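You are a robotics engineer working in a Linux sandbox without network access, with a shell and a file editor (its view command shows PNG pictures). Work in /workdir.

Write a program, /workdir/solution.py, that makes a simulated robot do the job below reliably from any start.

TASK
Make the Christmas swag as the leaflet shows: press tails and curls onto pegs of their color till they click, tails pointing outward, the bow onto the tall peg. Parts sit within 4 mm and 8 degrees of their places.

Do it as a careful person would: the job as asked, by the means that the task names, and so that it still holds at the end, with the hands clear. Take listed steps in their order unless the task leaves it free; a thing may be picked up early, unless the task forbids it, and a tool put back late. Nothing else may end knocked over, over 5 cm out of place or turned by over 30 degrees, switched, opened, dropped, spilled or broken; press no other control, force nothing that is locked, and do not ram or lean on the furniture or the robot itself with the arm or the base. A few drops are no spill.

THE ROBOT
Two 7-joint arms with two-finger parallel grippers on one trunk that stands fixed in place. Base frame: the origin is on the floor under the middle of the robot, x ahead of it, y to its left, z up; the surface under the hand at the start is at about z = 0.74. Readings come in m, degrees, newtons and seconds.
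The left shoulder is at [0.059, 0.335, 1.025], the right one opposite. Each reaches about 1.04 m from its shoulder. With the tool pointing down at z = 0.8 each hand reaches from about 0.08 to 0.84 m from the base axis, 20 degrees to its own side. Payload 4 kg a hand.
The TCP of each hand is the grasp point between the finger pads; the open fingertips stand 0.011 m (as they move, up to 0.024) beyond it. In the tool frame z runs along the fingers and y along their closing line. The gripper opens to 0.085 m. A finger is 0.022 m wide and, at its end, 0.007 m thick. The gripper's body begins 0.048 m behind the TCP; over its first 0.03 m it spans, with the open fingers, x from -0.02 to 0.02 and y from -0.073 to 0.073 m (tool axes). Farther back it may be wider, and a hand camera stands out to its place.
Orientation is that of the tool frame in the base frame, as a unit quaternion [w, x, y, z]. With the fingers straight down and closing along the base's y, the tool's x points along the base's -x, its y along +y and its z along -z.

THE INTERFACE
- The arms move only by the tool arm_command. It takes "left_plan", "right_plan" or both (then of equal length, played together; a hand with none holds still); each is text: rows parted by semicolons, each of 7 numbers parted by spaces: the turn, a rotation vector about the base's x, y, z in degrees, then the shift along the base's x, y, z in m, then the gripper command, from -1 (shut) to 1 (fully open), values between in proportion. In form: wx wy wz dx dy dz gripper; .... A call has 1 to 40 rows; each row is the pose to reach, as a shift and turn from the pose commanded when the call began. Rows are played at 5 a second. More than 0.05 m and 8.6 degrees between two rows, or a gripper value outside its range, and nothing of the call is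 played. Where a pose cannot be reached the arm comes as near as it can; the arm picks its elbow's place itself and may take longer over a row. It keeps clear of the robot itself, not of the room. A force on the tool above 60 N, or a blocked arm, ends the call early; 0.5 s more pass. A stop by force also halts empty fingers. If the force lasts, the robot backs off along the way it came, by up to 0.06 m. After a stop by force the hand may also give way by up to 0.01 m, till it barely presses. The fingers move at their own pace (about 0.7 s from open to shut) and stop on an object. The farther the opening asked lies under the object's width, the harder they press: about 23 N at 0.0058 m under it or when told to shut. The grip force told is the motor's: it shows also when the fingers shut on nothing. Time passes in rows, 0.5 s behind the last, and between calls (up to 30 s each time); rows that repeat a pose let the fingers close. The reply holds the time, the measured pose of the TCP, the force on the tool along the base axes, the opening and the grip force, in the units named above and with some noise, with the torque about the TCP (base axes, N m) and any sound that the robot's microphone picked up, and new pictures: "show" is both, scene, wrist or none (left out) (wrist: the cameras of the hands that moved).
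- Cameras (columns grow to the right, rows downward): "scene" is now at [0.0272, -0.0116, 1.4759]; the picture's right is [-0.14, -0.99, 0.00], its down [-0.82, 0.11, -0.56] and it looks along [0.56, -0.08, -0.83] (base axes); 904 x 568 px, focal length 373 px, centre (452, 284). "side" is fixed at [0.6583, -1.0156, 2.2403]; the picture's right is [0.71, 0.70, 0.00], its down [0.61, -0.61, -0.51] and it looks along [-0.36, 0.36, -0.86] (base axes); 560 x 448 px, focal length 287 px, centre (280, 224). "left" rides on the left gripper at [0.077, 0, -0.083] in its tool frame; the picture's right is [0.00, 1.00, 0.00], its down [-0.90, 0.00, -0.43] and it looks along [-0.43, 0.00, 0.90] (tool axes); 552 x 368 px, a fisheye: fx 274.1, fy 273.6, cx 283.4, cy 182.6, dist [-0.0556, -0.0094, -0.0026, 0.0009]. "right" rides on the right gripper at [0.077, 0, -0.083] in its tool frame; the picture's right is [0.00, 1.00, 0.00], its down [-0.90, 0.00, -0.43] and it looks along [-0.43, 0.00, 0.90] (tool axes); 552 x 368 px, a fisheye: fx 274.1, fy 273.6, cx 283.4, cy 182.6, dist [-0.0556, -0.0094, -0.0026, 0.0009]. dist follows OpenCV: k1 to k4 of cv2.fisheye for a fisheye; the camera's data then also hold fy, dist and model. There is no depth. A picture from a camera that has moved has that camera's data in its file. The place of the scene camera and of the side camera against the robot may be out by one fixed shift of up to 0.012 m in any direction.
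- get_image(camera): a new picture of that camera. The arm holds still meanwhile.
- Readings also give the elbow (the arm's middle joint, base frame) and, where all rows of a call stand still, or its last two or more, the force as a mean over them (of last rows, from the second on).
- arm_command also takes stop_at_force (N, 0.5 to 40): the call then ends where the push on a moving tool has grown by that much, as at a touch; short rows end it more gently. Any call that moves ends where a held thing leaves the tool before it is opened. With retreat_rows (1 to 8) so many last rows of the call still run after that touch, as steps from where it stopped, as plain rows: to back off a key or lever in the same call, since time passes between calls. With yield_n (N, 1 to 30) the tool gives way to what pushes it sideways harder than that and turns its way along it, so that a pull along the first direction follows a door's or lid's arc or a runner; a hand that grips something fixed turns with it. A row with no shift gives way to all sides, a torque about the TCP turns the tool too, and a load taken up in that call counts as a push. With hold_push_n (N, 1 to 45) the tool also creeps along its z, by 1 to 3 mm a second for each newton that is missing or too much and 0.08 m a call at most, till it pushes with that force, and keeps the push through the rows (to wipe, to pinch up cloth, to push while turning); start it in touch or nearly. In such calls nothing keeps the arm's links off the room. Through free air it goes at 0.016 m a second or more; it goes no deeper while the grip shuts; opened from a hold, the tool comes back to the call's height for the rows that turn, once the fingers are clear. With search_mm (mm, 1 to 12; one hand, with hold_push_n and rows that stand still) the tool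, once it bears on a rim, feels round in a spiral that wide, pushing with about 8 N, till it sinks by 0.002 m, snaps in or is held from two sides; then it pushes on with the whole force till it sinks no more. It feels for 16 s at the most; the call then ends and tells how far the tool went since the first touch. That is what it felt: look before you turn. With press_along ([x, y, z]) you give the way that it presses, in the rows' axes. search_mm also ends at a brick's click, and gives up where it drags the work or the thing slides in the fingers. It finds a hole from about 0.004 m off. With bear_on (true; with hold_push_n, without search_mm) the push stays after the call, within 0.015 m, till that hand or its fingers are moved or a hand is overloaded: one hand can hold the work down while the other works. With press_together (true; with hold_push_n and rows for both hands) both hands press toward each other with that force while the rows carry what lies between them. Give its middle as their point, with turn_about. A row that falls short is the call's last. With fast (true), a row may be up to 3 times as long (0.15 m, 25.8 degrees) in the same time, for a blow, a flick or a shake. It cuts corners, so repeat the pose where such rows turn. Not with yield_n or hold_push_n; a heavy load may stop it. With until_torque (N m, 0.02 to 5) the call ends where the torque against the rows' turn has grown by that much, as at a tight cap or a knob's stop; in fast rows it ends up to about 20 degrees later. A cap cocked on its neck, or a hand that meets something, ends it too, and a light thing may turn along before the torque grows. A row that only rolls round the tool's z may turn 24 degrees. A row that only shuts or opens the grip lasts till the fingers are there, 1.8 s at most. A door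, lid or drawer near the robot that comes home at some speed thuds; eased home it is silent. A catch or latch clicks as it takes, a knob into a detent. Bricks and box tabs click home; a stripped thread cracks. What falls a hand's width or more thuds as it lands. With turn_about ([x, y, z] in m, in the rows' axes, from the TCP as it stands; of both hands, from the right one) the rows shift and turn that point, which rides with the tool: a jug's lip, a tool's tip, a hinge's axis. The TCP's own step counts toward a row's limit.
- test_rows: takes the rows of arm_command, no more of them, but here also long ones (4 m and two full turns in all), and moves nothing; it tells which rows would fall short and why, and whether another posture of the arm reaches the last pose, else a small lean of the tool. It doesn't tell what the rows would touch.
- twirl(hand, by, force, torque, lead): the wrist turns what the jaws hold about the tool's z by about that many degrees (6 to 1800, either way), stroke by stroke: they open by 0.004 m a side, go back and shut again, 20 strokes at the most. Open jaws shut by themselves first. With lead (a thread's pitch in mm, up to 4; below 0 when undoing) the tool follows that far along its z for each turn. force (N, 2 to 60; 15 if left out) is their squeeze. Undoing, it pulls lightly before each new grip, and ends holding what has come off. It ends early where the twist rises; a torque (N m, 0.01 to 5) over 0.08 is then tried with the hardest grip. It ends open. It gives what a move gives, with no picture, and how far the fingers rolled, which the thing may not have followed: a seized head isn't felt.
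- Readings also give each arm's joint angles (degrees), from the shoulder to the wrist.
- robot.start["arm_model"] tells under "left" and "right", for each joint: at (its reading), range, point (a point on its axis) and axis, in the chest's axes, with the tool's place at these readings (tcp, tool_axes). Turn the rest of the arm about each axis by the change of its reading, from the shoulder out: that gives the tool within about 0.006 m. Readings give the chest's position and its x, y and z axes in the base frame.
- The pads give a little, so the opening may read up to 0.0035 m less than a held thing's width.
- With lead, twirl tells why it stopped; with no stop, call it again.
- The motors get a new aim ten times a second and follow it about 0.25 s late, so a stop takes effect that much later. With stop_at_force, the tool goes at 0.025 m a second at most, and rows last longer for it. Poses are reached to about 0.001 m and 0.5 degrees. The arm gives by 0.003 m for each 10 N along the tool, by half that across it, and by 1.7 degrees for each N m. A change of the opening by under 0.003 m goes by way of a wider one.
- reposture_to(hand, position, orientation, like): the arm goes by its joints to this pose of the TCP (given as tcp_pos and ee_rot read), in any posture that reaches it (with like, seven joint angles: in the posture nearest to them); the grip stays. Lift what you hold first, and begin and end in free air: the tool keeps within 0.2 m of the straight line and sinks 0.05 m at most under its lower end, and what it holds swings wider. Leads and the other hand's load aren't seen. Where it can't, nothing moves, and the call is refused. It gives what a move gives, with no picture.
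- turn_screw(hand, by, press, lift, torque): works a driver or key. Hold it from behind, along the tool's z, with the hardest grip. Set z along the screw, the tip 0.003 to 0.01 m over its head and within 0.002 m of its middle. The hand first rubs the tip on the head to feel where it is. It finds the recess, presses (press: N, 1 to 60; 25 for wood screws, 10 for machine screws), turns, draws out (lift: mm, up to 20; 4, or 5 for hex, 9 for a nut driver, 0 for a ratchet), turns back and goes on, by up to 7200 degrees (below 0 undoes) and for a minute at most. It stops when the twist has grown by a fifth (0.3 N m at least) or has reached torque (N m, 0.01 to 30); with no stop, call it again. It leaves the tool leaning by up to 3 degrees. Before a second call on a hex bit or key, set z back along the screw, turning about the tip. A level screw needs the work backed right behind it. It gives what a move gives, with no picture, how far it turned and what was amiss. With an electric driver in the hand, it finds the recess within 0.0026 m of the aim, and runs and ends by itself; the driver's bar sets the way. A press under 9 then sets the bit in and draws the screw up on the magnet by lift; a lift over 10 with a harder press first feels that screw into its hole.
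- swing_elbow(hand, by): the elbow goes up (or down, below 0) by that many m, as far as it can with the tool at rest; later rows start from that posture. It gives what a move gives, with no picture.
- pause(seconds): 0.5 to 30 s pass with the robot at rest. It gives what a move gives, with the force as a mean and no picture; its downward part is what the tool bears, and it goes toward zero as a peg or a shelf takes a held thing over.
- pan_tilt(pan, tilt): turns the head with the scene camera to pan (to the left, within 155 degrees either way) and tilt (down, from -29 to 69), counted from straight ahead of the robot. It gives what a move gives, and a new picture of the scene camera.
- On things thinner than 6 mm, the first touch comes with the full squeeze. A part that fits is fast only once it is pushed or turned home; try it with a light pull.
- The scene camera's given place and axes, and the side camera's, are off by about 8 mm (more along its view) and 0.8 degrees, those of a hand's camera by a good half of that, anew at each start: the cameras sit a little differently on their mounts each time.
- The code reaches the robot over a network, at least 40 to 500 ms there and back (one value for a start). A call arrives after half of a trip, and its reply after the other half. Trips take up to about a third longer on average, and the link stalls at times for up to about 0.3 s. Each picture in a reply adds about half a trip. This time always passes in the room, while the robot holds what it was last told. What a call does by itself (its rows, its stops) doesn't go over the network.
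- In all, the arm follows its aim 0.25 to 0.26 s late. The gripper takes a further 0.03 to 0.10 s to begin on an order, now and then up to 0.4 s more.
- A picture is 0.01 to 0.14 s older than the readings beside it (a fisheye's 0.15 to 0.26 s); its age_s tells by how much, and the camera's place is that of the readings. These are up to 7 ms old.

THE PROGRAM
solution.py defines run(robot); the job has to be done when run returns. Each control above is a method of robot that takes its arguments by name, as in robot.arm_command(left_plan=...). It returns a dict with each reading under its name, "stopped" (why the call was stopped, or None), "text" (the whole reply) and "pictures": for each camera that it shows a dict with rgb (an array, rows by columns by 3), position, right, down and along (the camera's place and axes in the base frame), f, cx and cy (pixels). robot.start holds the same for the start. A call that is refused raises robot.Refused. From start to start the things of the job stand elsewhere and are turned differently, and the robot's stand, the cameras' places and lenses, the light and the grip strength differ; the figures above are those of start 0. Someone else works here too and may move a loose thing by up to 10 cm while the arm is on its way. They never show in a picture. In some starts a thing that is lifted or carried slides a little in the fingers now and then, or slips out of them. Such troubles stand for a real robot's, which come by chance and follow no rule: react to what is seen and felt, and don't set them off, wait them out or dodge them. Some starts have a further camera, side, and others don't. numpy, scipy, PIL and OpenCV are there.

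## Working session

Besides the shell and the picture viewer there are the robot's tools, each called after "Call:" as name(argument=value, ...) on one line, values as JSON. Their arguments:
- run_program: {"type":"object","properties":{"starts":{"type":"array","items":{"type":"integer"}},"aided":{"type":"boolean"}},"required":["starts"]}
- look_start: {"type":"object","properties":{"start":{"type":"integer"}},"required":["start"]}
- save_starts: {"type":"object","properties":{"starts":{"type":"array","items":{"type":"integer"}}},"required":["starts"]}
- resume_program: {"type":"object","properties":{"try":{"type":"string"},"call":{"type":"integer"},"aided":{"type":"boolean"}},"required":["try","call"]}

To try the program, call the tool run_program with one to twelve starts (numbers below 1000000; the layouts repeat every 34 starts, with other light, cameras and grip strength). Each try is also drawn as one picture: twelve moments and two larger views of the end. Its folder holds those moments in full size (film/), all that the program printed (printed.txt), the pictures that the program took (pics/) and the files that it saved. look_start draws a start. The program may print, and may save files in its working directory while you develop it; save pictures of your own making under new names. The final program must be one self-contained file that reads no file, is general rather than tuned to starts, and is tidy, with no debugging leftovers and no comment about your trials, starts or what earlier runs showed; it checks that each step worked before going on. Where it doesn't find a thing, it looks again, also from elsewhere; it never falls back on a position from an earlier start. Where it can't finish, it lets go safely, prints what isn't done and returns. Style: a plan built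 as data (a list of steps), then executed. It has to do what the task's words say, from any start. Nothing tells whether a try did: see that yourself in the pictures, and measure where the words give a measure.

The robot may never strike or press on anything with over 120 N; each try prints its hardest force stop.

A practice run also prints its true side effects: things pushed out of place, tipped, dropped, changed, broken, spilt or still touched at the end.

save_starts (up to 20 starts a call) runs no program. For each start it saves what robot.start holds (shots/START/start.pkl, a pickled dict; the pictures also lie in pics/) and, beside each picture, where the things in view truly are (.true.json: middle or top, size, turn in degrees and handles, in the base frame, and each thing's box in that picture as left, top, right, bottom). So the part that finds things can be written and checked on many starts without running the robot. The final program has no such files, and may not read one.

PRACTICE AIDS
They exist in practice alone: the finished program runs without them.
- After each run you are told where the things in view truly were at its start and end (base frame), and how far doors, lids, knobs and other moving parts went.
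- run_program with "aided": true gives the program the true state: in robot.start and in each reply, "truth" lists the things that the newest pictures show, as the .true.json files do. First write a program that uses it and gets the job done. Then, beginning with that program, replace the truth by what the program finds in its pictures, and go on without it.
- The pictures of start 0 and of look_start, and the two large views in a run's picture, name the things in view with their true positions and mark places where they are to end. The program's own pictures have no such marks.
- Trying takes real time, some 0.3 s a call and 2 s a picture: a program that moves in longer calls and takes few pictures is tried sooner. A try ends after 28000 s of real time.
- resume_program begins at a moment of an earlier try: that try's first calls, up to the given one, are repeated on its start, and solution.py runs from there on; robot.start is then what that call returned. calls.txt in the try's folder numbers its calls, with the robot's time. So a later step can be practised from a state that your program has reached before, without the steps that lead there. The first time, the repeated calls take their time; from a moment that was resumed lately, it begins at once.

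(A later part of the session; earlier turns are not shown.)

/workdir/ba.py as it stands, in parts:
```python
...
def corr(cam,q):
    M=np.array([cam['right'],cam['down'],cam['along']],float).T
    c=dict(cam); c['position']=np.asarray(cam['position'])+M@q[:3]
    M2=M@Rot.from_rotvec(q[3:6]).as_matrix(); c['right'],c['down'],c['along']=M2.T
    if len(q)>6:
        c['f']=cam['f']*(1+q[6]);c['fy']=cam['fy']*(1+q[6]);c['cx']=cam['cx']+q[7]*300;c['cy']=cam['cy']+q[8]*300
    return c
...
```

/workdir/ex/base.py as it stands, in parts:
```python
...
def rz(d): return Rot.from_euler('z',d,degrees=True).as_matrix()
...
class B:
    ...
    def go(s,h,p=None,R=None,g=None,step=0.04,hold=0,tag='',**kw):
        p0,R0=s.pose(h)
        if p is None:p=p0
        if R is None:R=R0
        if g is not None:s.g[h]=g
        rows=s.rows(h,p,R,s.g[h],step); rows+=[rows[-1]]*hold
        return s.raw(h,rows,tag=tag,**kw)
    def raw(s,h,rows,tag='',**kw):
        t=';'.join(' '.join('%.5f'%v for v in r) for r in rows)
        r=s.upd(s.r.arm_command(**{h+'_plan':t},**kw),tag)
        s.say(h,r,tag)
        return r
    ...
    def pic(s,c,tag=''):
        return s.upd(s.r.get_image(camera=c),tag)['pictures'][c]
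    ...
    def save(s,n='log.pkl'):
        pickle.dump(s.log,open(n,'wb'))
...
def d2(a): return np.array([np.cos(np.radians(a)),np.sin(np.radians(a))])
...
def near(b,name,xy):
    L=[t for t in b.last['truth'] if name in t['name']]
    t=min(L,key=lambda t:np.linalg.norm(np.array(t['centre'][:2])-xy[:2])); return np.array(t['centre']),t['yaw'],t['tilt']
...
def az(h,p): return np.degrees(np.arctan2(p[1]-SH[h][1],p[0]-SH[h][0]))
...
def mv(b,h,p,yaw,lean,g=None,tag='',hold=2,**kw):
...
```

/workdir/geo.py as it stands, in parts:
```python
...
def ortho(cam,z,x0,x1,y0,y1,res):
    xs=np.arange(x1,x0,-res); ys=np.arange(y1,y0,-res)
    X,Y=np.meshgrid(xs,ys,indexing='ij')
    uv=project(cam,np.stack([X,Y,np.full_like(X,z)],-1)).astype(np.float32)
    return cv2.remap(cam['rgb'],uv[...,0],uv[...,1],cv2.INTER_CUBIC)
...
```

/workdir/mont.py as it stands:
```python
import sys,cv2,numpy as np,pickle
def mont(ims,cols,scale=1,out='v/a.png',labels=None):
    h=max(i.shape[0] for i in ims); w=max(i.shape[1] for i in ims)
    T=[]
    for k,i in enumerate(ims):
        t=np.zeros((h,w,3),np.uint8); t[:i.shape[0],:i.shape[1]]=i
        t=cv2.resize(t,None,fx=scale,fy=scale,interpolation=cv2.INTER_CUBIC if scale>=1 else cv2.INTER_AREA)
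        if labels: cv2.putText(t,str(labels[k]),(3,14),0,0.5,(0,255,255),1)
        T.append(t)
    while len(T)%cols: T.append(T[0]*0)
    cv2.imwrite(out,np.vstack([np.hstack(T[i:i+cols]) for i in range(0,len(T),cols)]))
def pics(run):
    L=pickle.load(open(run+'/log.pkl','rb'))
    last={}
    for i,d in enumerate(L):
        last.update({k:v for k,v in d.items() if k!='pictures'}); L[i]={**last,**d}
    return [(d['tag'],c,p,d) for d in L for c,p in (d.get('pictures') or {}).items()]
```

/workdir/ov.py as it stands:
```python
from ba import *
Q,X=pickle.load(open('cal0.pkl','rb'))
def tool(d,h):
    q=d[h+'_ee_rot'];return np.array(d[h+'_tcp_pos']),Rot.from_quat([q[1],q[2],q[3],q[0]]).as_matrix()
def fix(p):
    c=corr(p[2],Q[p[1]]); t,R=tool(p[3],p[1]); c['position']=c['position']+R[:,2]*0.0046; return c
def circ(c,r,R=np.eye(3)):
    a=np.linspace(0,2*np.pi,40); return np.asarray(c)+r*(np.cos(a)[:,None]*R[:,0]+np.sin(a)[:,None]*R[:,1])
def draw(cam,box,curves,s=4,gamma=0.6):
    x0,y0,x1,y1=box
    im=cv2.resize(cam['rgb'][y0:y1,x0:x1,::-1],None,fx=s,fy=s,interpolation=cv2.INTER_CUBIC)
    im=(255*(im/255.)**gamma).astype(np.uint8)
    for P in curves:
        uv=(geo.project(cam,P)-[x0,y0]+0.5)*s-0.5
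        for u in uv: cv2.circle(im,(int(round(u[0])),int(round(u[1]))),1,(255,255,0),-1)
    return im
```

View /workdir/v/a.png

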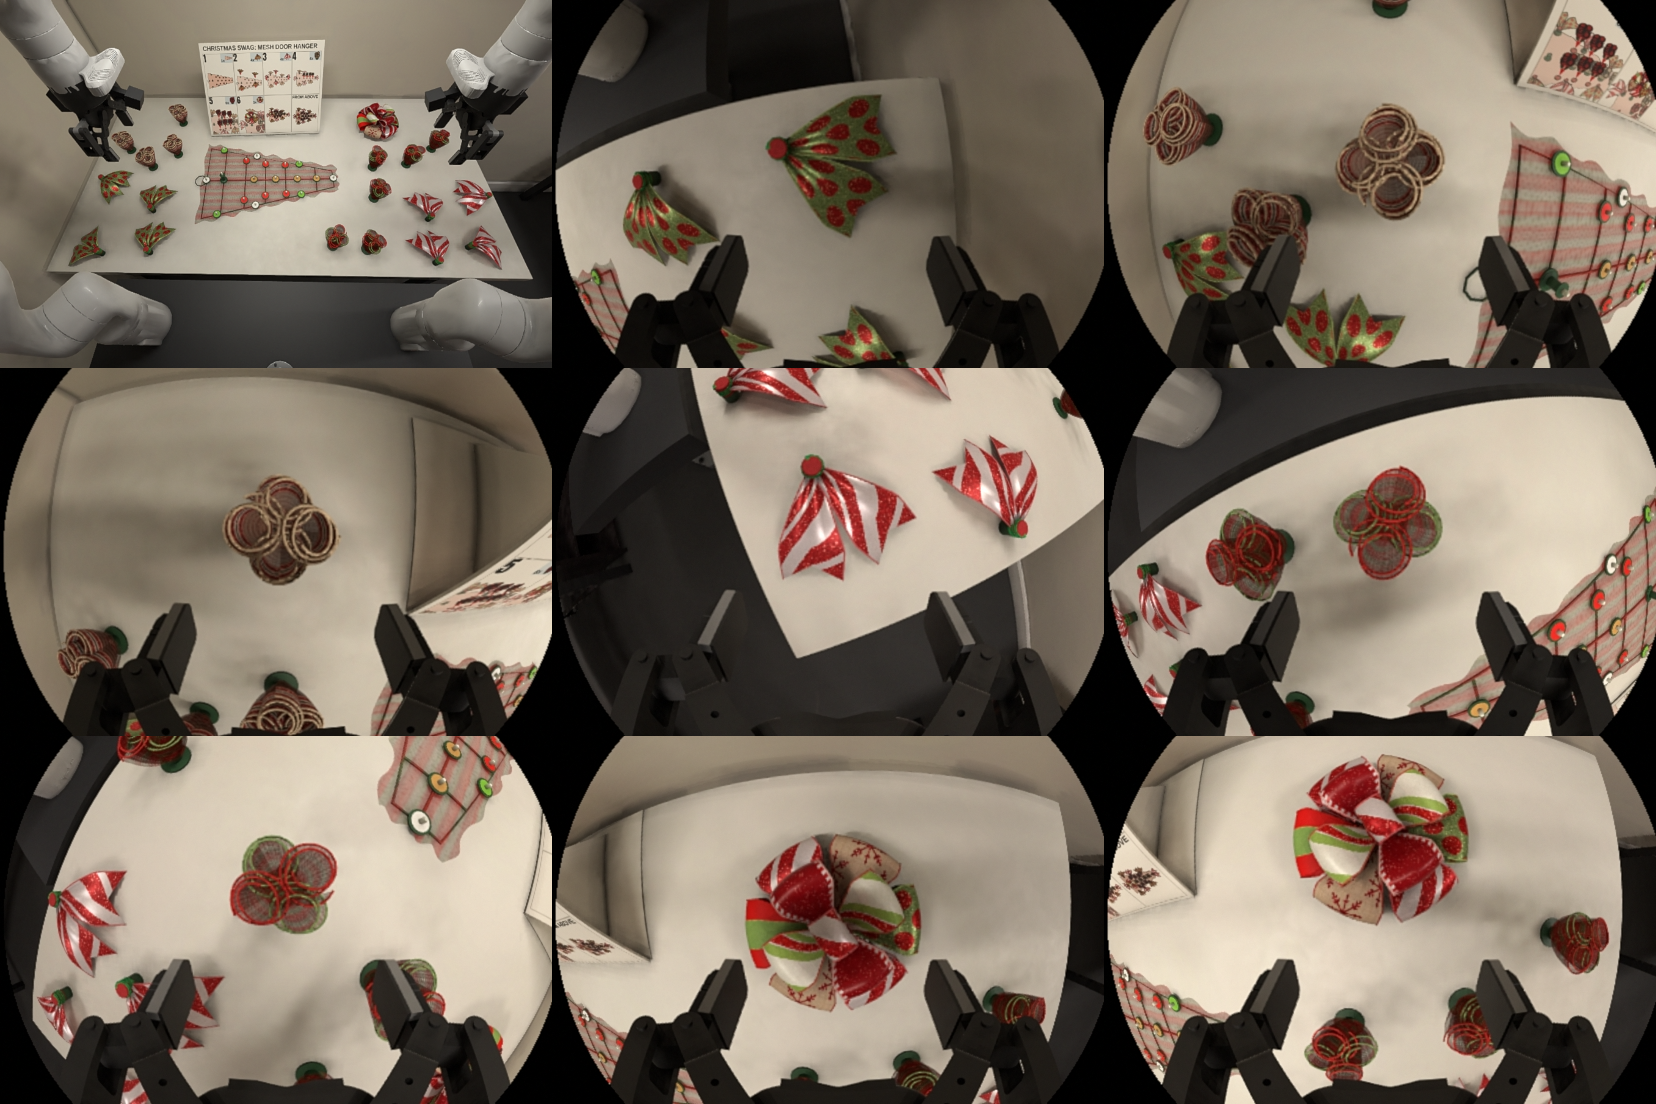

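View /workdir/v/leaf.png

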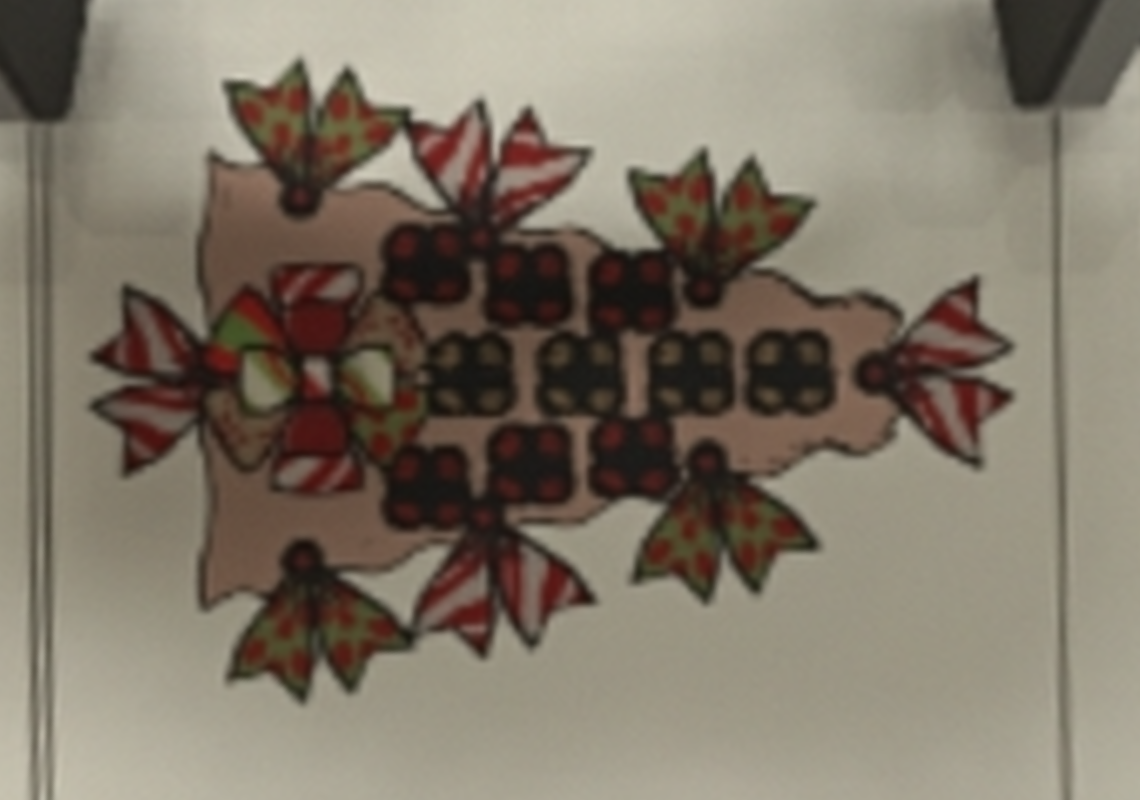

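```bash
cd /workdir && cat > t1.py <<'E'
from cal2 import *
C=pickle.load(open('cal8.pkl','rb'))
print(C[1,'left'],C[1,'right'])
P=pics('runs/008_start1')
ims=[]
for p in P[23:28]:
    c=corr(p[2],C[1,'right'][:6])
    im=geo.ortho(c,0.825,0.723-0.08,0.723+0.08,-0.372-0.08,-0.372+0.08,0.0004)[...,::-1].copy()
    cv2.drawMarker(im,(200,200),(255,255,0),0,400,1)
    ims.append(im)
P7=pics('runs/007_start0')
mont(ims,3,1)
for t in P[0][3]['truth']: print(t['name'],t['centre'],t['yaw'])
L=[p for p in P7 if p[0]=='bow']
mont([p[2]['rgb'][40:300,130:430,::-1] for p in L],2,2.2,out='v/b.png')
E
python t1.py
```

```text
[-4.06453849e-03 -2.36706269e-03 -1.73325096e-03 -1.10891871e-03
  1.76182020e-02 -2.54345049e-02  4.82729490e-01  3.93561751e-02
 -1.52052444e+00  7.49040927e-01] [-9.41078132e-04  6.97579741e-04 -2.61796561e-03 -1.46525322e-02
  7.11930181e-03 -4.07268091e-03  4.83475515e-01  3.90433108e-02
 -1.54155118e+00  7.47197773e-01]
wire tree frame [0.482, 0.053, 0.763] -88.0
dotted ribbon tails [0.278, 0.39, 0.757] 1.0
dotted ribbon tails [0.246, 0.573, 0.757] 70.0
dotted ribbon tails [0.408, 0.415, 0.757] 0.0
dotted ribbon tails [0.454, 0.573, 0.757] -111.0
striped ribbon tails [0.261, -0.444, 0.757] 6.0
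striped ribbon tails [0.265, -0.602, 0.757] -87.0
striped ribbon tails [0.39, -0.466, 0.757] -2.0
striped ribbon tails [0.423, -0.626, 0.757] 86.0
jute curl bundle [0.585, 0.382, 0.779] 147.0
jute curl bundle [0.53, 0.462, 0.779] -90.0
jute curl bundle [0.735, 0.395, 0.779] 45.0
jute curl bundle [0.602, 0.564, 0.779] 48.0
red mesh curl bundle [0.264, -0.156, 0.779] -76.0
red mesh curl bundle [0.254, -0.257, 0.779] 42.0
red mesh curl bundle [0.419, -0.308, 0.779] 19.0
```

View /workdir/v/a.png

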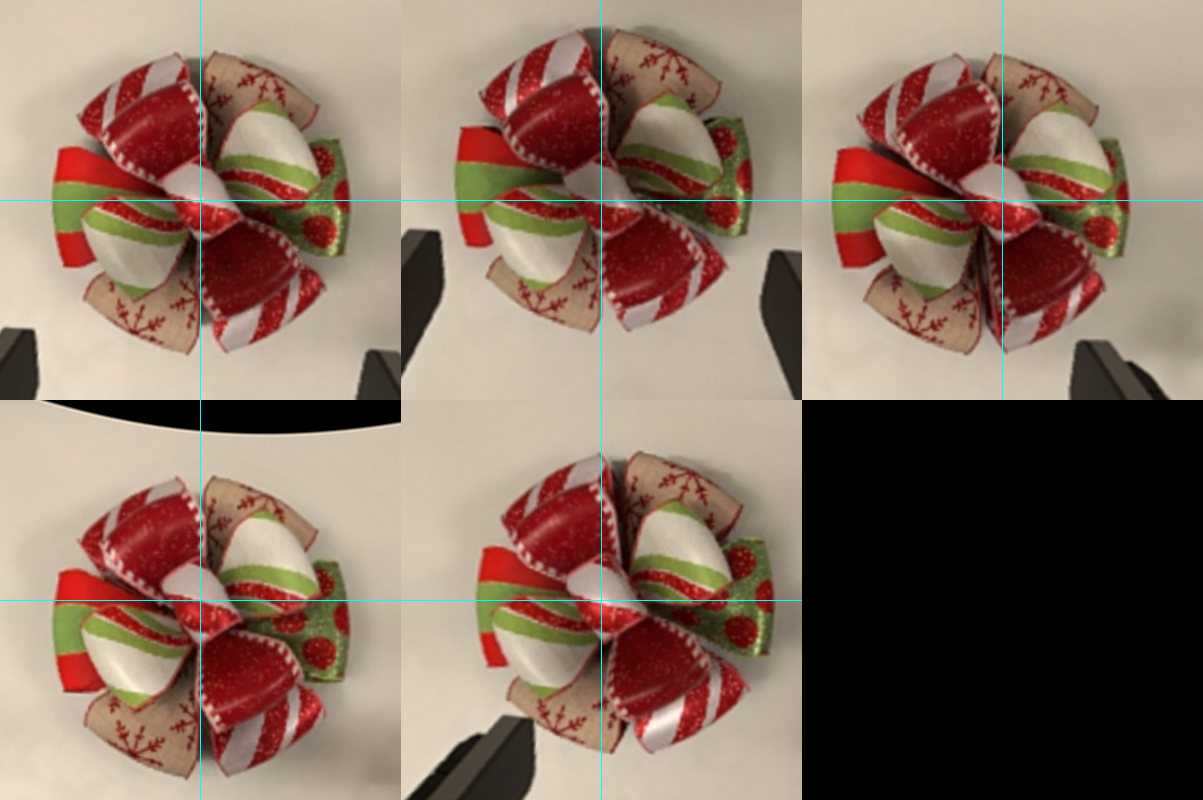

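View /workdir/v/b.png

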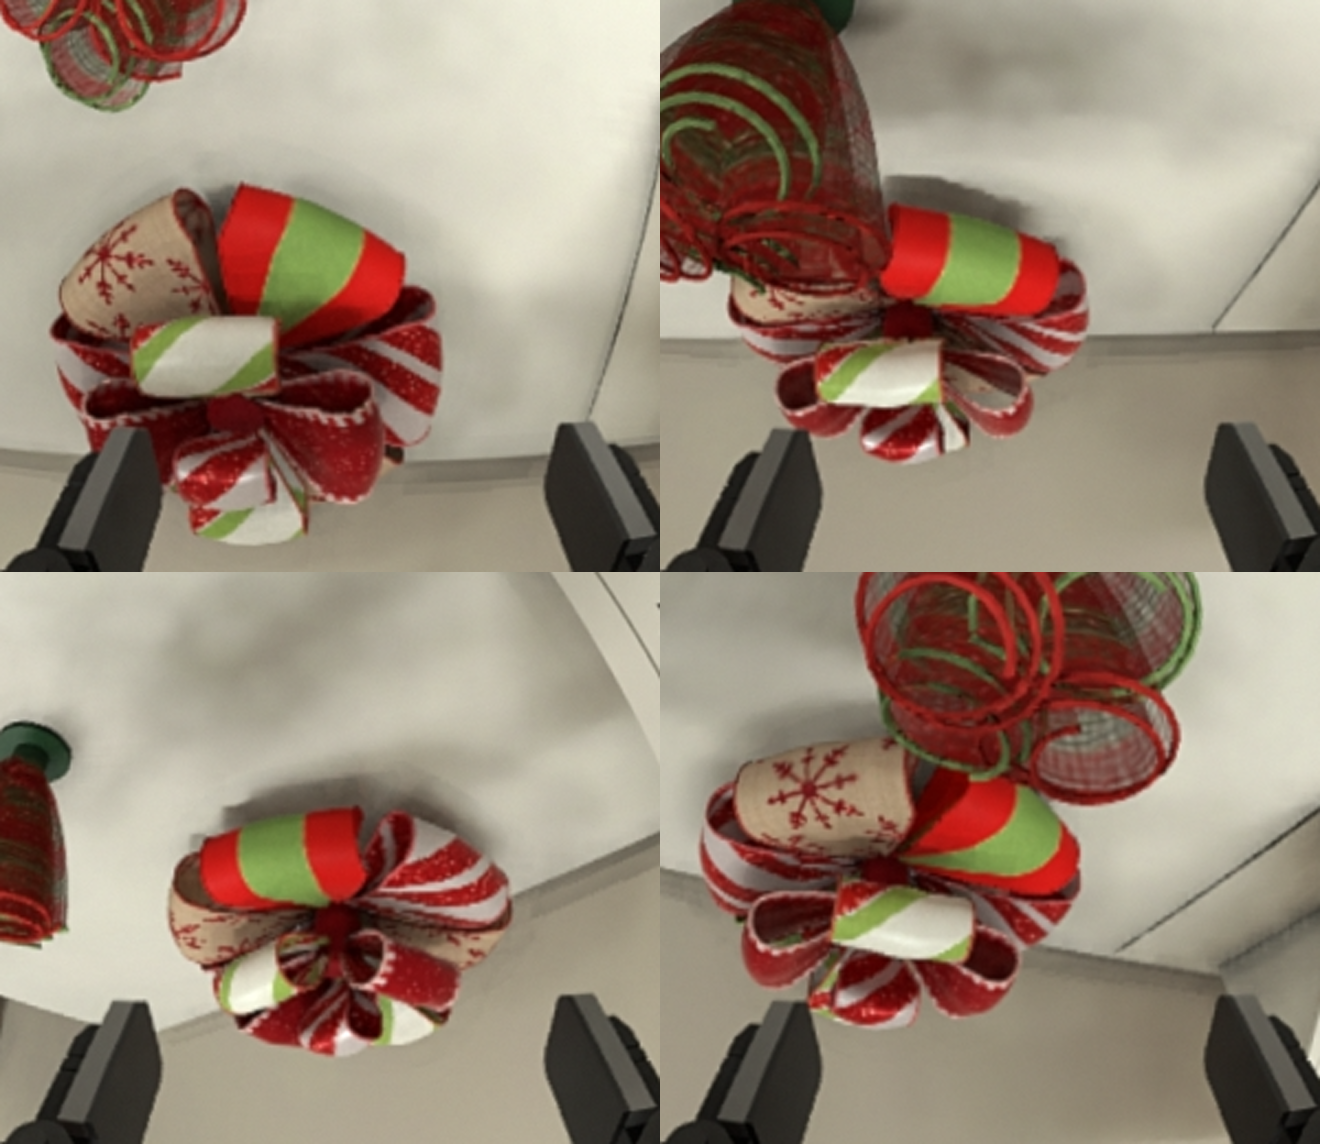

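```bash
cd /workdir && cat > ex/e6.py <<'E'
def run(robot):
    b=B(robot); B.say=lambda *a:None
    F=[np.array([0.4833,0.039]),-88.3]
    def pg(u,v): return F[0]+rz(F[1])[:2,:2]@np.array([u,v])/1000
    def yw(h,p,y):
        rel=(SIDE[h]*(y-az(h,p)))%360
        return az(h,p)+SIDE[h]*rel
    def to(h,p,y,g=None,**k):
        mv(b,h,p,y,0,g=g,hold=2); return mv(b,h,p,y,0,hold=3,**k)
    def insert(h,n,z1):
        out=[]
        for i in range(n):
            r=b.raw(h,[[0,0,0,0,0,-0.001,b.g[h]]]*3,'step')
            f=r[h+'_contact_force']
            out.append('%.4f:%.0f,%.0f,%.0f%s'%(r[h+'_tcp_pos'][2],*f,'SNAP' if 'snap' in r['text'] else ''))
            if f[2]>28: break
        print('   ',' '.join(out))
    def fr():
        b.pic('scene'); t=[t for t in b.last['truth'] if 'frame' in t['name']][0]; return t['centre'],t['yaw']
    try:
        mv(b,'left',[0.36,0.34,1.08],90,0)
        # bow
        h='right'; c=np.array([0.7228,-0.3725]); 
        for y,g in ((-147.5,0.2),(-57.5,0.4)):
            to(h,np.r_[c,0.87],y,g=g,show='wrist',tag='bow')
            r=b.go(h,np.r_[c,0.80],step=0.005,stop_at_force=3,show='wrist',tag='bow'); print('bow down',y,r[h+'_tcp_pos'],r[h+'_contact_force'],r['stopped'])
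            b.raw(h,[[0,0,0,0,0,0.008 if r['stopped'] else 0,g]]*2)
            r=b.go(h,g=-1,hold=5,show='wrist',tag='bow'); print('  shut',r[h+'_tcp_pos'],r[h+'_grip_width'],r[h+'_contact_force'])
            r=b.raw(h,[[0,0,0,0,0,0.03,-1]]*4,show='wrist',tag='bow'); print('  up',r[h+'_grip_width'],r[h+'_contact_force'])
            b.raw(h,[[0,0,0,0,0,-0.03,-1]]*4)
            b.go(h,g=g,hold=5); to(h,np.r_[c,0.87],y,show='wrist',tag='bow')
        mv(b,h,[0.45,-0.4,0.95],-100,0)
        jobs=[('right','striped',(0.39,-0.466),(220,0),0,0),('right','striped',(0.423,-0.626),(-47,-94.4),-80,3),
              ('left','dotted',(0.408,0.415),(-170,123.3),80,2),('left','dotted',(0.454,0.573),(-170,-123.3),-80,4.5),
              ('left','jute',(0.585,0.382),(-55,0),0,0),('left','jute',(0.53,0.462),(95,0),0,3),('left','jute',(0.602,0.564),(20,0),0,4.5)]
        T=robot.start['truth']; last='right'
        for h,n,xy,uv,a,off in jobs:
            if h!=last: mv(b,last,[0.36,SIDE[last]*0.45,1.08],SIDE[last]*90,0)
            last=h
            t=min(T,key=lambda t:np.hypot(*(np.array(t['centre'][:2])-xy))); c=np.array(t['centre'][:2]); y=t['yaw']
            tail=n in('striped','dotted')
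            if tail: p=c-0.051*d2(y); z=0.773; g=0
            else:
                p=c; z=0.815; g=0.8
                y=min([y+90*k for k in range(4)],key=lambda q:abs((SIDE[h]*(q-az(h,p)))%360-180))
            y=yw(h,p,y)
            mv(b,h,np.r_[p,0.92],y,0,g=g); to(h,np.r_[p,z],y); b.go(h,g=-1,hold=5); mv(b,h,np.r_[p,0.93],y,0)
            tg=pg(*uv); y2=yw(h,tg,F[1]+a if tail else F[1]+180)
            q=tg-(0.0085*d2(y2) if tail else 0)
            mv(b,h,np.r_[q,0.93],y2,0); r=to(h,np.r_[q,z+0.024],y2,show='wrist',tag='hover')
            c,yy,tl=near(b,n,tg); s=c[:2]-(0.0425*d2(yy) if tail else 0)
            e=tg-s; print(n,uv,'off',off,'err',(e*1000).round(1),'z',c[2],'yaw',yy,y2,'tilt',tl,'w',r[h+'_grip_width'])
            q=q+e+off/1000*d2(F[1]+90)
            to(h,np.r_[q,z+0.022],y2,show='wrist',tag='hover2')
            insert(h,24,0)
            b.pic(h,'in'); print('   ',near(b,n,tg))
            b.go(h,g=0 if tail else 0.5,hold=4); mv(b,h,np.r_[q,0.93],y2,0,show='wrist',tag='after')
            print('   ',near(b,n,tg),fr())
            t=[t for t in b.last['truth'] if 'frame' in t['name']][0]
            o=np.array(t['centre'][:2])+0.0135*d2(t['yaw'])
            if np.linalg.norm(o-F[0])>0.0015: F[0]=o; F[1]=t['yaw']
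    finally:
        b.save()
E
cat ex/base.py ex/e6.py > solution.py
```

```text
(no output)
```

Call:
run_program(starts=[1], aided=true)

```text
start 1: the program ran to its end; ended at 430 s after 273 calls; force stops 1, the hardest at 60 N; side effects: none; picture: runs/009_start1/film.png
truly, at the start (base frame, m): wire tree frame middle [0.482, 0.053, 0.763], turned -88.0 degrees; dotted ribbon tails middle [0.278, 0.39, 0.757], turned 1.0 degrees; dotted ribbon tails middle [0.246, 0.573, 0.757], turned 70.0 degrees; dotted ribbon tails middle [0.408, 0.415, 0.757], turned 0.0 degrees; dotted ribbon tails middle [0.454, 0.573, 0.757], turned -111.0 degrees; striped ribbon tails middle [0.261, -0.444, 0.757], turned 6.0 degrees; striped ribbon tails middle [0.265, -0.602, 0.757], turned -87.0 degrees; striped ribbon tails middle [0.39, -0.466, 0.757], turned -2.0 degrees; striped ribbon tails middle [0.423, -0.626, 0.757], turned 86.0 degrees; jute curl bundle middle [0.585, 0.382, 0.779], turned 147.0 degrees; jute curl bundle middle [0.53, 0.462, 0.779], turned -90.0 degrees; jute curl bundle middle [0.735, 0.395, 0.779], turned 45.0 degrees; jute curl bundle middle [0.602, 0.564, 0.779], turned 48.0 degrees; red mesh curl bundle middle [0.264, -0.156, 0.779], turned -76.0 degrees; red mesh curl bundle middle [0.254, -0.257, 0.779], turned 42.0 degrees; red mesh curl bundle middle [0.419, -0.308, 0.779], turned 19.0 degrees
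truly, at the end (base frame, m): wire tree frame middle [0.489, 0.052, 0.763], turned -88.0 degrees; dotted ribbon tails middle [0.278, 0.39, 0.757], turned 1.0 degrees; dotted ribbon tails middle [0.246, 0.573, 0.757], turned 70.0 degrees; dotted ribbon tails middle [0.649, 0.204, 0.765], turned -11.0 degrees; dotted ribbon tails middle [0.317, 0.2, 0.765], turned -174.0 degrees; striped ribbon tails middle [0.261, -0.444, 0.757], turned 6.0 degrees; striped ribbon tails middle [0.265, -0.602, 0.757], turned -87.0 degrees; striped ribbon tails middle [0.36, -0.465, 0.759], turned -2.0 degrees; striped ribbon tails middle [0.351, 0.074, 0.765], turned -169.0 degrees; jute curl bundle middle [0.487, 0.094, 0.787], turned 91.0 degrees; jute curl bundle middle [0.662, -0.06, 0.765], turned -163.0 degrees; jute curl bundle middle [0.735, 0.395, 0.779], turned 45.0 degrees; jute curl bundle middle [0.526, -0.027, 0.77], turned -155.0 degrees; red mesh curl bundle middle [0.264, -0.156, 0.779], turned -76.0 degrees; red mesh curl bundle middle [0.254, -0.257, 0.779], turned 42.0 degrees; red mesh curl bundle middle [0.419, -0.308, 0.779], turned 19.0 degrees
9.0, 0) ([0.486, 0.052, 0.763], -88.0)
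dotted (-170, 123.3) off 2 err [ 0.3 -0.1] z 0.782 yaw -12.0 -8.0 tilt 1 w 0.016
    0.7939:-1,-1,1 0.7936:-1,-1,0 0.7929:-2,1,1 0.7919:-1,0,1 0.7907:-2,1,2 0.7904:-3,-0,3 0.7901:-3,0,4 0.7897:-4,0,6 0.7868:-2,1,3 0.7857:-1,-2,2 0.7849:-2,-0,2 0.7839:-2,-0,3 0.7831:-1,0,3 0.7822:-2,-0,4 0.7817:-2,-0,4 0.7807:-2,0,5SNAP 0.7807:-2,-1,6 0.7807:-3,0,7 0.7807:-4,1,9 0.7807:-3,0,12 0.7807:-4,1,13 0.7806:-4,1,15 0.7806:-5,1,17 0.7805:-6,2,19
    (array([0.649, 0.204, 0.766]), -12.0, 1)
    (array([0.648, 0.204, 0.765]), -12.0, 0) ([0.487, 0.053, 0.763], -88.0)
dotted (-170, -123.3) off 4.5 err [-2.  -1.3] z 0.765 yaw -174.0 192.0 tilt 0 w 0.0157
    0.7972:-3,2,16 0.7972:-4,4,19 0.7972:-3,4,22 0.7972:-4,2,24 0.7972:-4,3,29
    (array([0.319, 0.199, 0.765]), -174.0, 0)
    (array([0.319, 0.199, 0.765]), -174.0, 0) ([0.49, 0.051, 0.763], -88.0)
jute (-55, 0) off 0 err [-0.4 -0.5] z 0.803 yaw 92.0 92.0 tilt 1 w 0.052
    0.8360:0,0,-0 0.8349:0,-1,-0 0.8339:0,0,-0 0.8326:-0,0,0 0.8318:1,-0,-0 0.8307:1,-1,0 0.8297:-0,-0,0 0.8290:2,-0,-1 0.8279:1,-1,0 0.8267:-0,1,0 0.8258:0,0,1 0.8247:0,-0,0 0.8237:0,-0,0SNAP 0.8237:-0,1,2 0.8237:-1,1,4 0.8237:0,1,6 0.8237:-1,1,9 0.8237:-2,2,10 0.8237:-3,3,13 0.8237:-3,3,14 0.8237:-3,3,16 0.8237:-4,3,18 0.8237:-4,4,21 0.8237:-5,4,22
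    (array([0.487, 0.094, 0.787]), 91.0, 0)
    (array([0.487, 0.094, 0.787]), 91.0, 0) ([0.489, 0.052, 0.763], -88.0)
jute (95, 0) off 3 err [-0.2 -0.4] z 0.803 yaw -178.0 91.99999999999999 tilt 0 w 0.0522
    0.8354:-1,0,-0 0.8345:0,0,0 0.8343:0,-0,3 0.8343:0,-1,4 0.8343:0,-1,4 0.8342:0,0,6 0.8342:0,-0,7 0.8341:-1,1,9 0.8341:0,0,10 0.8341:-1,1,12 0.8341:-1,2,13 0.8340:-1,1,15 0.8340:-2,2,16 0.8340:-3,3,18 0.8340:-3,2,20 0.8337:-3,2,20 0.8337:-3,1,22 0.8337:-3,1,21 0.8335:-2,1,24 0.8334:-2,1,26 0.8334:-2,1,27 0.8333:-1,0,27 0.8331:-2,0,28 0.8331:-3,-1,30
    (array([ 0.498, -0.062,  0.798]), -178.0, 4)
    (array([0.487, 0.094, 0.787]), 91.0, 0) ([0.489, 0.052, 0.763], -88.0)
jute (20, 0) off 4.5 err [ 0.2 -0.5] z 0.803 yaw -88.0 92.0 tilt 1 w 0.0518
    0.8359:1,-1,-0 0.8349:-1,0,1 0.8347:0,1,-0 0.8346:-0,-0,2 0.8346:-0,0,5 0.8345:-1,1,7 0.8343:-2,1,8 0.8343:-1,1,8 0.8342:-1,2,10 0.8342:-2,1,13 0.8342:-1,1,15 0.8341:-1,2,17 0.8341:-1,1,17 0.8341:-2,2,19 0.8340:-3,3,22 0.8342:-2,2,23 0.8341:-2,2,25 0.8339:-2,2,26 0.8336:-2,2,27 0.8336:-3,-0,29
    (array([0.496, 0.015, 0.798]), -87.0, 3)
    (array([ 0.526, -0.027,  0.77 ]), -155.0, 85) ([0.489, 0.052, 0.763], -88.0)
```

```bash
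cd /workdir && head -c 3500 runs/009_start1/printed.txt; python -c "
from mont import *
P=pics('runs/009_start1')
print([(i,p[0],p[1]) for i,p in enumerate(P)])
mont([p[2]['rgb'][120:368,130:430,::-1] for p in P[:10]],5,1.2)
"
```

```text
bow down -147.5 [0.7224, -0.372, 0.8311] [-0.2, 0.3, -0.6] stopped in row 11 (right hand): the force on the tool changed by as much as was asked; the commanded pose now lies on the row's line, as far along as the tool got
  shut [0.722, -0.3721, 0.8396] 0.0223 [0.3, -0.4, 0.1]
  up 0.0223 [-0.3, 0.2, 0.6]
bow down -57.5 [0.723, -0.3725, 0.8331] [0.4, 0.3, 1.7] stopped in row 9 (right hand): the force on the tool changed by as much as was asked; the commanded pose now lies on the row's line, as far along as the tool got
  shut [0.7221, -0.3725, 0.8409] 0.03 [0.5, 0.7, 1.2]
  up 0.03 [-0.1, 0.5, -0.8]
striped (220, 0) off 0 err [172.3 282.6] z 0.759 yaw -2.0 -88.30000000000001 tilt 2 w 0.0003
SHORT  ['right hand out of reach, approached as far as the arm can: row 8 (row 8: joint 4 at its end (1 is at the shoulder); short by 0.015 m and 0.0 degrees)']
SHORT hover2 ['right hand out of reach, approached as far as the arm can: row 1 (row 1: joint 4 at its end (1 is at the shoulder); short by 0.014 m and 0.0 degrees)']
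    0.7944:-0,-0,-0 0.7934:-1,-1,-0 0.7924:-1,-1,1 0.7910:-0,0,1 0.7903:-0,-0,-1 0.7892:0,-0,-1 0.7883:0,-0,-2 0.7871:-0,0,0 0.7863:0,0,0 0.7851:0,1,0 0.7842:0,1,1 0.7833:-0,-0,1 0.7820:0,0,1 0.7811:0,0,1 0.7801:-1,0,-0 0.7789:1,-0,0 0.7780:-1,0,-0 0.7771:0,1,-0 0.7763:-1,1,0 0.7752:-0,1,0 0.7739:0,-0,0 0.7731:-1,0,0 0.7721:-0,-0,1 0.7708:0,0,-0
    (array([ 0.36 , -0.465,  0.759]), -2.0, 2)
SHORT after ['right hand out of reach, approached as far as the arm can: row 1 (row 1: joint 4 at its end (1 is at the shoulder); short by 0.011 m and 1.0 degrees)']
    (array([ 0.36 , -0.465,  0.759]), -2.0, 2) ([0.482, 0.053, 0.763], -88.0)
striped (-47, -94.4) off 3 err [ 1.  -0.7] z 0.781 yaw -168.0 -168.3 tilt 0 w 0.0161
    0.7943:-1,-0,-0 0.7945:0,-0,1 0.7934:-0,0,-0 0.7925:-1,-0,1 0.7924:0,-0,2 0.7910:-2,-1,3 0.7906:-2,1,2 0.7903:-2,0,5 0.7868:-0,-1,-0 0.7861:-0,0,-0 0.7848:0,-1,0 0.7839:-1,-0,0 0.7828:-1,0,-0 0.7822:-0,1,1 0.7811:-1,-0,1SNAP 0.7811:-0,-1,3 0.7811:-1,-2,4 0.7811:-2,-1,6 0.7811:-1,-2,9 0.7811:-2,-2,10 0.7811:-2,-2,11 0.7811:-3,-4,14 0.7811:-3,-5,16 0.7811:-3,-4,17
    (array([0.348, 0.074, 0.765]), -169.0, 0)
    (array([0.348, 0.074, 0.765]), -169.0, 0) ([0.486, 0.052, 0.763], -88.0)
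dotted (-170, 123.3) off 2 err [ 0.3 -0.1] z 0.782 yaw -12.0 -8.0 tilt 1 w 0.016
    0.7939:-1,-1,1 0.7936:-1,-1,0 0.7929:-2,1,1 0.7919:-1,0,1 0.7907:-2,1,2 0.7904:-3,-0,3 0.7901:-3,0,4 0.7897:-4,0,6 0.7868:-2,1,3 0.7857:-1,-2,2 0.7849:-2,-0,2 0.7839:-2,-0,3 0.7831:-1,0,3 0.7822:-2,-0,4 0.7817:-2,-0,4 0.7807:-2,0,5SNAP 0.7807:-2,-1,6 0.7807:-3,0,7 0.7807:-4,1,9 0.7807:-3,0,12 0.7807:-4,1,13 0.7806:-4,1,15 0.7806:-5,1,17 0.7805:-6,2,19
    (array([0.649, 0.204, 0.766]), -12.0, 1)
    (array([0.648, 0.204, 0.765]), -12.0, 0) ([0.487, 0.053, 0.763], -88.0)
dotted (-170, -123.3) off 4.5 err [-2.  -1.3] z 0.765 yaw -174.0 192.0 tilt 0 w 0.0157
    0.7972:-3,2,16 0.7972:-4,4,19 0.7972:-3,4,22 0.7972:-4,2,24 0.7972:-4,3,29
    (array([0.319, 0.199, 0.765]), -174.0, 0)
    (array([0.319, 0.199, 0.765]), -174.0, 0) ([0.49, 0.051, 0.763], -88.0)
jute (-55, 0) off 0 err [-0.4 -0.5] z 0.803 yaw 92.0 92.0 tilt 1 w 0.052
    0.8360:0,0,-0 0.8349:0,-1,-0 0.8339:0,0,-0 0.8326:-0,0,0 0.8318:1,-0,-0 0.8307:1,-1,0 0.8297:-0,-0,0 0.8290:2,-0,-1 0.8279:1,-1,0 0.8267:-0,1,0 0.8258:0,0,1 0.8247:0,-0,0 0.8237:0,-0,0SNAP 0.8237:-0,1,2 0.8237:-1,1,4 0.8237:0,1,6 0.8237:-1,1,9 0.8237:-2,2,10 0.8237:-3,3,13 0.8237:-3,3,14 0.8237:-3,3,16 0.8237:-4,3,18 0.8237:-4,4,[(0, 'bow', 'right'), (1, 'bow', 'right'), (2, 'bow', 'right'), (3, 'bow', 'right'), (4, 'bow', 'right'), (5, 'bow', 'right'), (6, 'bow', 'right'), (7, 'bow', 'right'), (8, 'bow', 'right'), (9, 'bow', 'right'), (10, 'hover', 'right'), (11, 'hover2', 'right'), (12, 'in', 'right'), (13, 'after', 'right'), (14, '', 'scene'), (15, 'hover', 'right'), (16, 'hover2', 'right'), (17, 'in', 'right'), (18, 'after', 'right'), (19, '', 'scene'), (20, 'hover', 'left'), (21, 'hover2', 'left'), (22, 'in', 'left'), (23, 'after', 'left'), (24, '', 'scene'),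 (25, 'hover', 'left'), (26, 'hover2', 'left'), (27, 'in', 'left'), (28, 'after', 'left'), (29, '', 'scene'), (30, 'hover', 'left'), (31, 'hover2', 'left'), (32, 'in', 'left'), (33, 'after', 'left'), (34, '', 'scene'), (35, 'hover', 'left'), (36, 'hover2', 'left'), (37, 'in', 'left'), (38, 'after', 'left'), (39, '', 'scene'), (40, 'hover', 'left'), (41, 'hover2', 'left'), (42, 'in', 'left'), (43, 'after', 'left'), (44, '', 'scene')]
```

View /workdir/v/a.png

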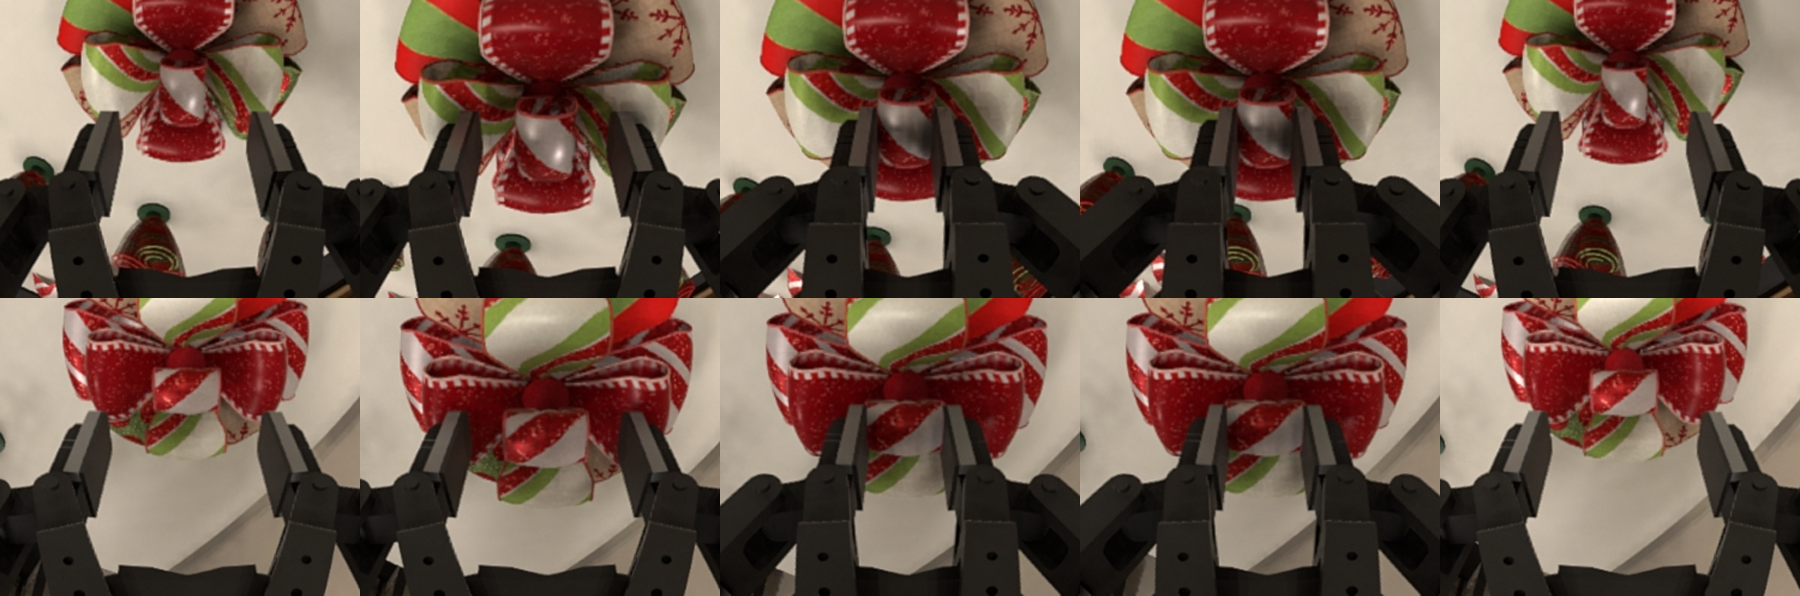

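```bash
cd /workdir
python - <<'E'
import pickle,numpy as np
L=pickle.load(open('runs/009_start1/log.pkl','rb'))
for i,d in enumerate(L):
    if 'clock' not in d or d['tag']=='step':continue
    h='right' if i<100 else 'left'
    if (20<=i<=34) or (128<i<146):
        print(i,d['tag'],d['clock'],d.get(h+'_tcp_pos'),d.get(h+'_contact_force'),d.get(h+'_grip_width'),d.get(h+'_joint angles'),d.get(h+'_elbow'),d['stopped'],[l[:150] for l in d['text'].split('\n') if not l.startswith(('left_','right_','chest','head','clock','truth'))])
E
```

```text
20 bow 42.2 [0.7233, -0.3724, 0.8694] [-0.5, -0.1, -0.3] 0.0601 [-9.8, 60.1, -19.2, 42.7, 16.7, 79.6, 119.0] [0.4175, -0.3944, 1.2383] None ["right joints allow a turn about the tool's z of: [320.0, -60.0]"]
21  44.7 [0.4514, -0.3986, 0.9504] [0.6, 0.1, -0.9] 0.0601 [-20.6, 18.9, -14.2, 103.2, 5.9, 58.7, 84.2] [0.1832, -0.3846, 1.4207] None ["right joints allow a turn about the tool's z of: [330.0, -150.0]"]
22  49.3 [0.3826, -0.4396, 0.9312] [-1.1, -0.7, -0.2] 0.0429 [-4.4, 12.7, 17.3, 116.0, -4.6, 51.7, -54.7] [0.1533, -0.3449, 1.4358] None ["right joints allow a turn about the tool's z of: [190.0, -310.0]"]
23  53.0 [0.3383, -0.4656, 0.92] [0.6, -0.1, 0.1] 0.0429 [5.6, 11.4, 37.6, 122.3, -9.4, 49.3, -144.5] [0.1468, -0.3259, 1.4376] None ["right joints allow a turn about the tool's z of: [100.0, -340.0]"]
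24  54.8 [0.3383, -0.4639, 0.7729] [-0.4, 0.1, -0.2] 0.0429 [-10.0, 32.3, 20.9, 132.7, -33.3, 19.8, -122.1] [0.2842, -0.3757, 1.3788] None ["right joints allow a turn about the tool's z of: [90.0, -360.0]"]
25  56.2 [0.3394, -0.4638, 0.7728] [0.3, -0.4, 0.1] 0.0429 [-10.5, 32.4, 20.8, 132.3, -33.6, 20.4, -122.0] [0.2839, -0.3768, 1.3802] None ["right joints allow a turn about the tool's z of: [90.0, -360.0]"]
26  58.4 [0.3397, -0.4639, 0.773] [0.1, -0.3, -0.6] 0.0162 [-10.4, 32.4, 20.8, 132.3, -33.6, 20.4, -122.0] [0.2802, -0.3763, 1.3767] None ["right joints allow a turn about the tool's z of: [90.0, -360.0]"]
27  60.3 [0.3377, -0.4651, 0.9304] [0.5, -0.1, 0.1] 0.0003 [10.1, 9.8, 41.9, 122.0, -8.6, 50.4, -145.3] [0.1339, -0.3226, 1.4395] stopped in row 6 (right hand): the held thing left the tool; the commanded pose is now the measured one ["right joints allow a turn about the tool's z of: [100.0, -330.0]", 'stopped in row 6 (right hand): the held thing left the tool; the commanded pose is now the measured one']
28  64.9 [0.4246, -0.2978, 0.9292] [-0.5, 0.6, 0.4] 0.0003 [9.9, 16.0, 6.2, 111.3, -1.9, 53.0, -28.2] [0.1747, -0.3138, 1.4282] None ["right joints allow a turn about the tool's z of: [220.0, -280.0]"]
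29  68.9 [0.4898, -0.1718, 0.9295] [-0.3, 0.1, 0.4] 0.0003 [5.4, 28.6, -21.8, 93.7, 11.9, 60.0, 60.8] [0.2606, -0.3178, 1.3936] None ["right joints allow a turn about the tool's z of: [300.0, -160.0]"]
30  70.5 [0.4886, -0.1718, 0.7974] [-0.2, -0.1, 0.4] 0.0003 [8.5, 40.2, -17.5, 102.6, 17.7, 39.8, 55.7] [0.3263, -0.2956, 1.3473] None ["right joints allow a turn about the tool's z of: [300.0, -160.0]"]
31 hover 72.0 [0.4899, -0.1733, 0.7968] [-0.5, 0.0, 0.7] 0.0003 [8.2, 40.4, -17.7, 102.5, 17.9, 39.8, 56.3] [0.3298, -0.2981, 1.3447] None ["right joints allow a turn about the tool's z of: [300.0, -160.0]"]
32  74.8 [0.6544, 0.0966, 0.7952] [1.1, -1.0, 1.1] 0.0003 [35.4, 83.1, -15.1, 2.3, 15.3, 94.5, 55.5] [0.4019, -0.0925, 1.0799] None ['right hand out of reach, approached as far as the arm can: row 8 (row 8: joint 4 at its end (1 is at the shoulder); short by 0.015 m and 0.0 degrees)', "right joints allow a turn about the tool's z of: [230.0, -120.0]"]
33 hover2 75.8 [0.6552, 0.0984, 0.795] [0.2, -0.5, -0.5] 0.0003 [35.4, 83.3, -15.3, 1.8, 15.1, 94.5, 55.7] [0.4033, -0.0959, 1.078] None ['right hand out of reach, approached as far as the arm can: row 1 (row 1: joint 4 at its end (1 is at the shoulder); short by 0.014 m and 0.0 degrees)', "right joints allow a turn about the tool's z of: [230.0, -120.0]"]
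140  238.0 [0.5994, 0.214, 0.7803] [0.4, 1.5, 0.4] 0.0434 [-16.7, 65.4, -60.7, 81.9, 59.4, 67.4, 135.1] [0.4226, 0.4449, 1.2045] None ["left joints allow a turn about the tool's z of: [40.0, -360.0]"]
141 after 239.8 [0.5959, 0.2129, 0.9208] [0.4, 0.5, 0.0] 0.0434 [-17.3, 55.4, -67.7, 73.5, 50.1, 82.2, 142.3] [0.3835, 0.4406, 1.2679] None ["left joints allow a turn about the tool's z of: [40.0, -360.0]"]
143  244.7 [0.5218, 0.4601, 0.9204] [0.2, -0.7, -0.2] 0.0434 [-37.8, 34.8, -35.2, 89.6, 21.5, 62.7, 29.6] [0.2427, 0.4812, 1.3709] None ["left joints allow a turn about the tool's z of: [180.0, -280.0]"]
144  248.3 [0.4786, 0.6101, 0.9178] [7.5, -15.8, -2.6] 0.0434 [-37.3, 33.3, -7.6, 85.5, 7.3, 61.9, -39.0] [0.2419, 0.4728, 1.3751] None ["left joints allow a turn about the tool's z of: [260.0, -190.0]"]
145  249.7 [0.4776, 0.6152, 0.8462] [0.6, -1.2, 0.7] 0.0434 [-35.5, 35.5, -4.8, 97.7, 9.8, 41.1, -44.7] [0.2573, 0.4738, 1.3685] stopped in row 4 (left hand): the force on the tool passed its limit at 60 N (the readings are from after the stop); the commanded pose is now the measured one ["left joints allow a turn about the tool's z of: [260.0, -190.0]", 'stops so far: 1, the hardest at 60 N', 'stopped in row 4 (left hand): the force on the tool passed its limit at 60 N (the readings are from after the stop); the commanded pose is now the mea']
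```

```bash
cd /workdir
cat > t1.py <<'E'
from cal2 import *
import json,glob
zs=set()
for s in range(34):
    T=json.load(open(f'shots/{s}/pics/000_scene.true.json'))
    T=T if isinstance(T,list) else T.get('things',T)
    for t in T: zs.add((t['name'],t['centre'][2]))
print(zs)
P=pics('runs/008_start1')
cam=P[0][2];d=P[0][3]
ims=[]
def box(x0,x1,y0,y1,z0,z1):
    C=np.array([[x,y,z] for x in(x0,x1) for y in(y0,y1) for z in(z0,z1)])
    E=[(i,j) for i in range(8) for j in range(i) if bin(i^j).count('1')==1]
    return np.concatenate([np.linspace(C[i],C[j],25) for i,j in E])
def cyl(r,z): return circ([0,0,z],r)
M=[box(0.058,0.1,-0.02,0.02,-0.125,-0.08),box(0.0,0.075,-0.046,0.046,-0.185,-0.145),cyl(0.047,-0.2),cyl(0.047,-0.31),cyl(0.04,-0.12),box(-0.02,0.02,-0.073,0.073,-0.078,-0.048),box(-0.011,0.011,-0.05,0.05,-0.02,0.011)]
for h,bx in(('left',(20,0,280,300)),('right',(644,0,904,300))):
    t,R=tool(d,h)
    ims.append(draw(cam,bx,[m@R.T+t for m in M],s=3))
S=pickle.load(open('shots/0/start.pkl','rb'))
t,R=tool(S,'left')
ims.append(draw(S['pictures']['scene'],(130,0,390,300),[m@R.T+t for m in M],s=3))
mont(ims,3,0.8)
E
python t1.py
```

```text
{('striped ribbon tails', 0.757), ('wire tree frame', 0.763), ('red mesh curl bundle', 0.779), ('jute curl bundle', 0.779), ('dotted ribbon tails', 0.757)}
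```

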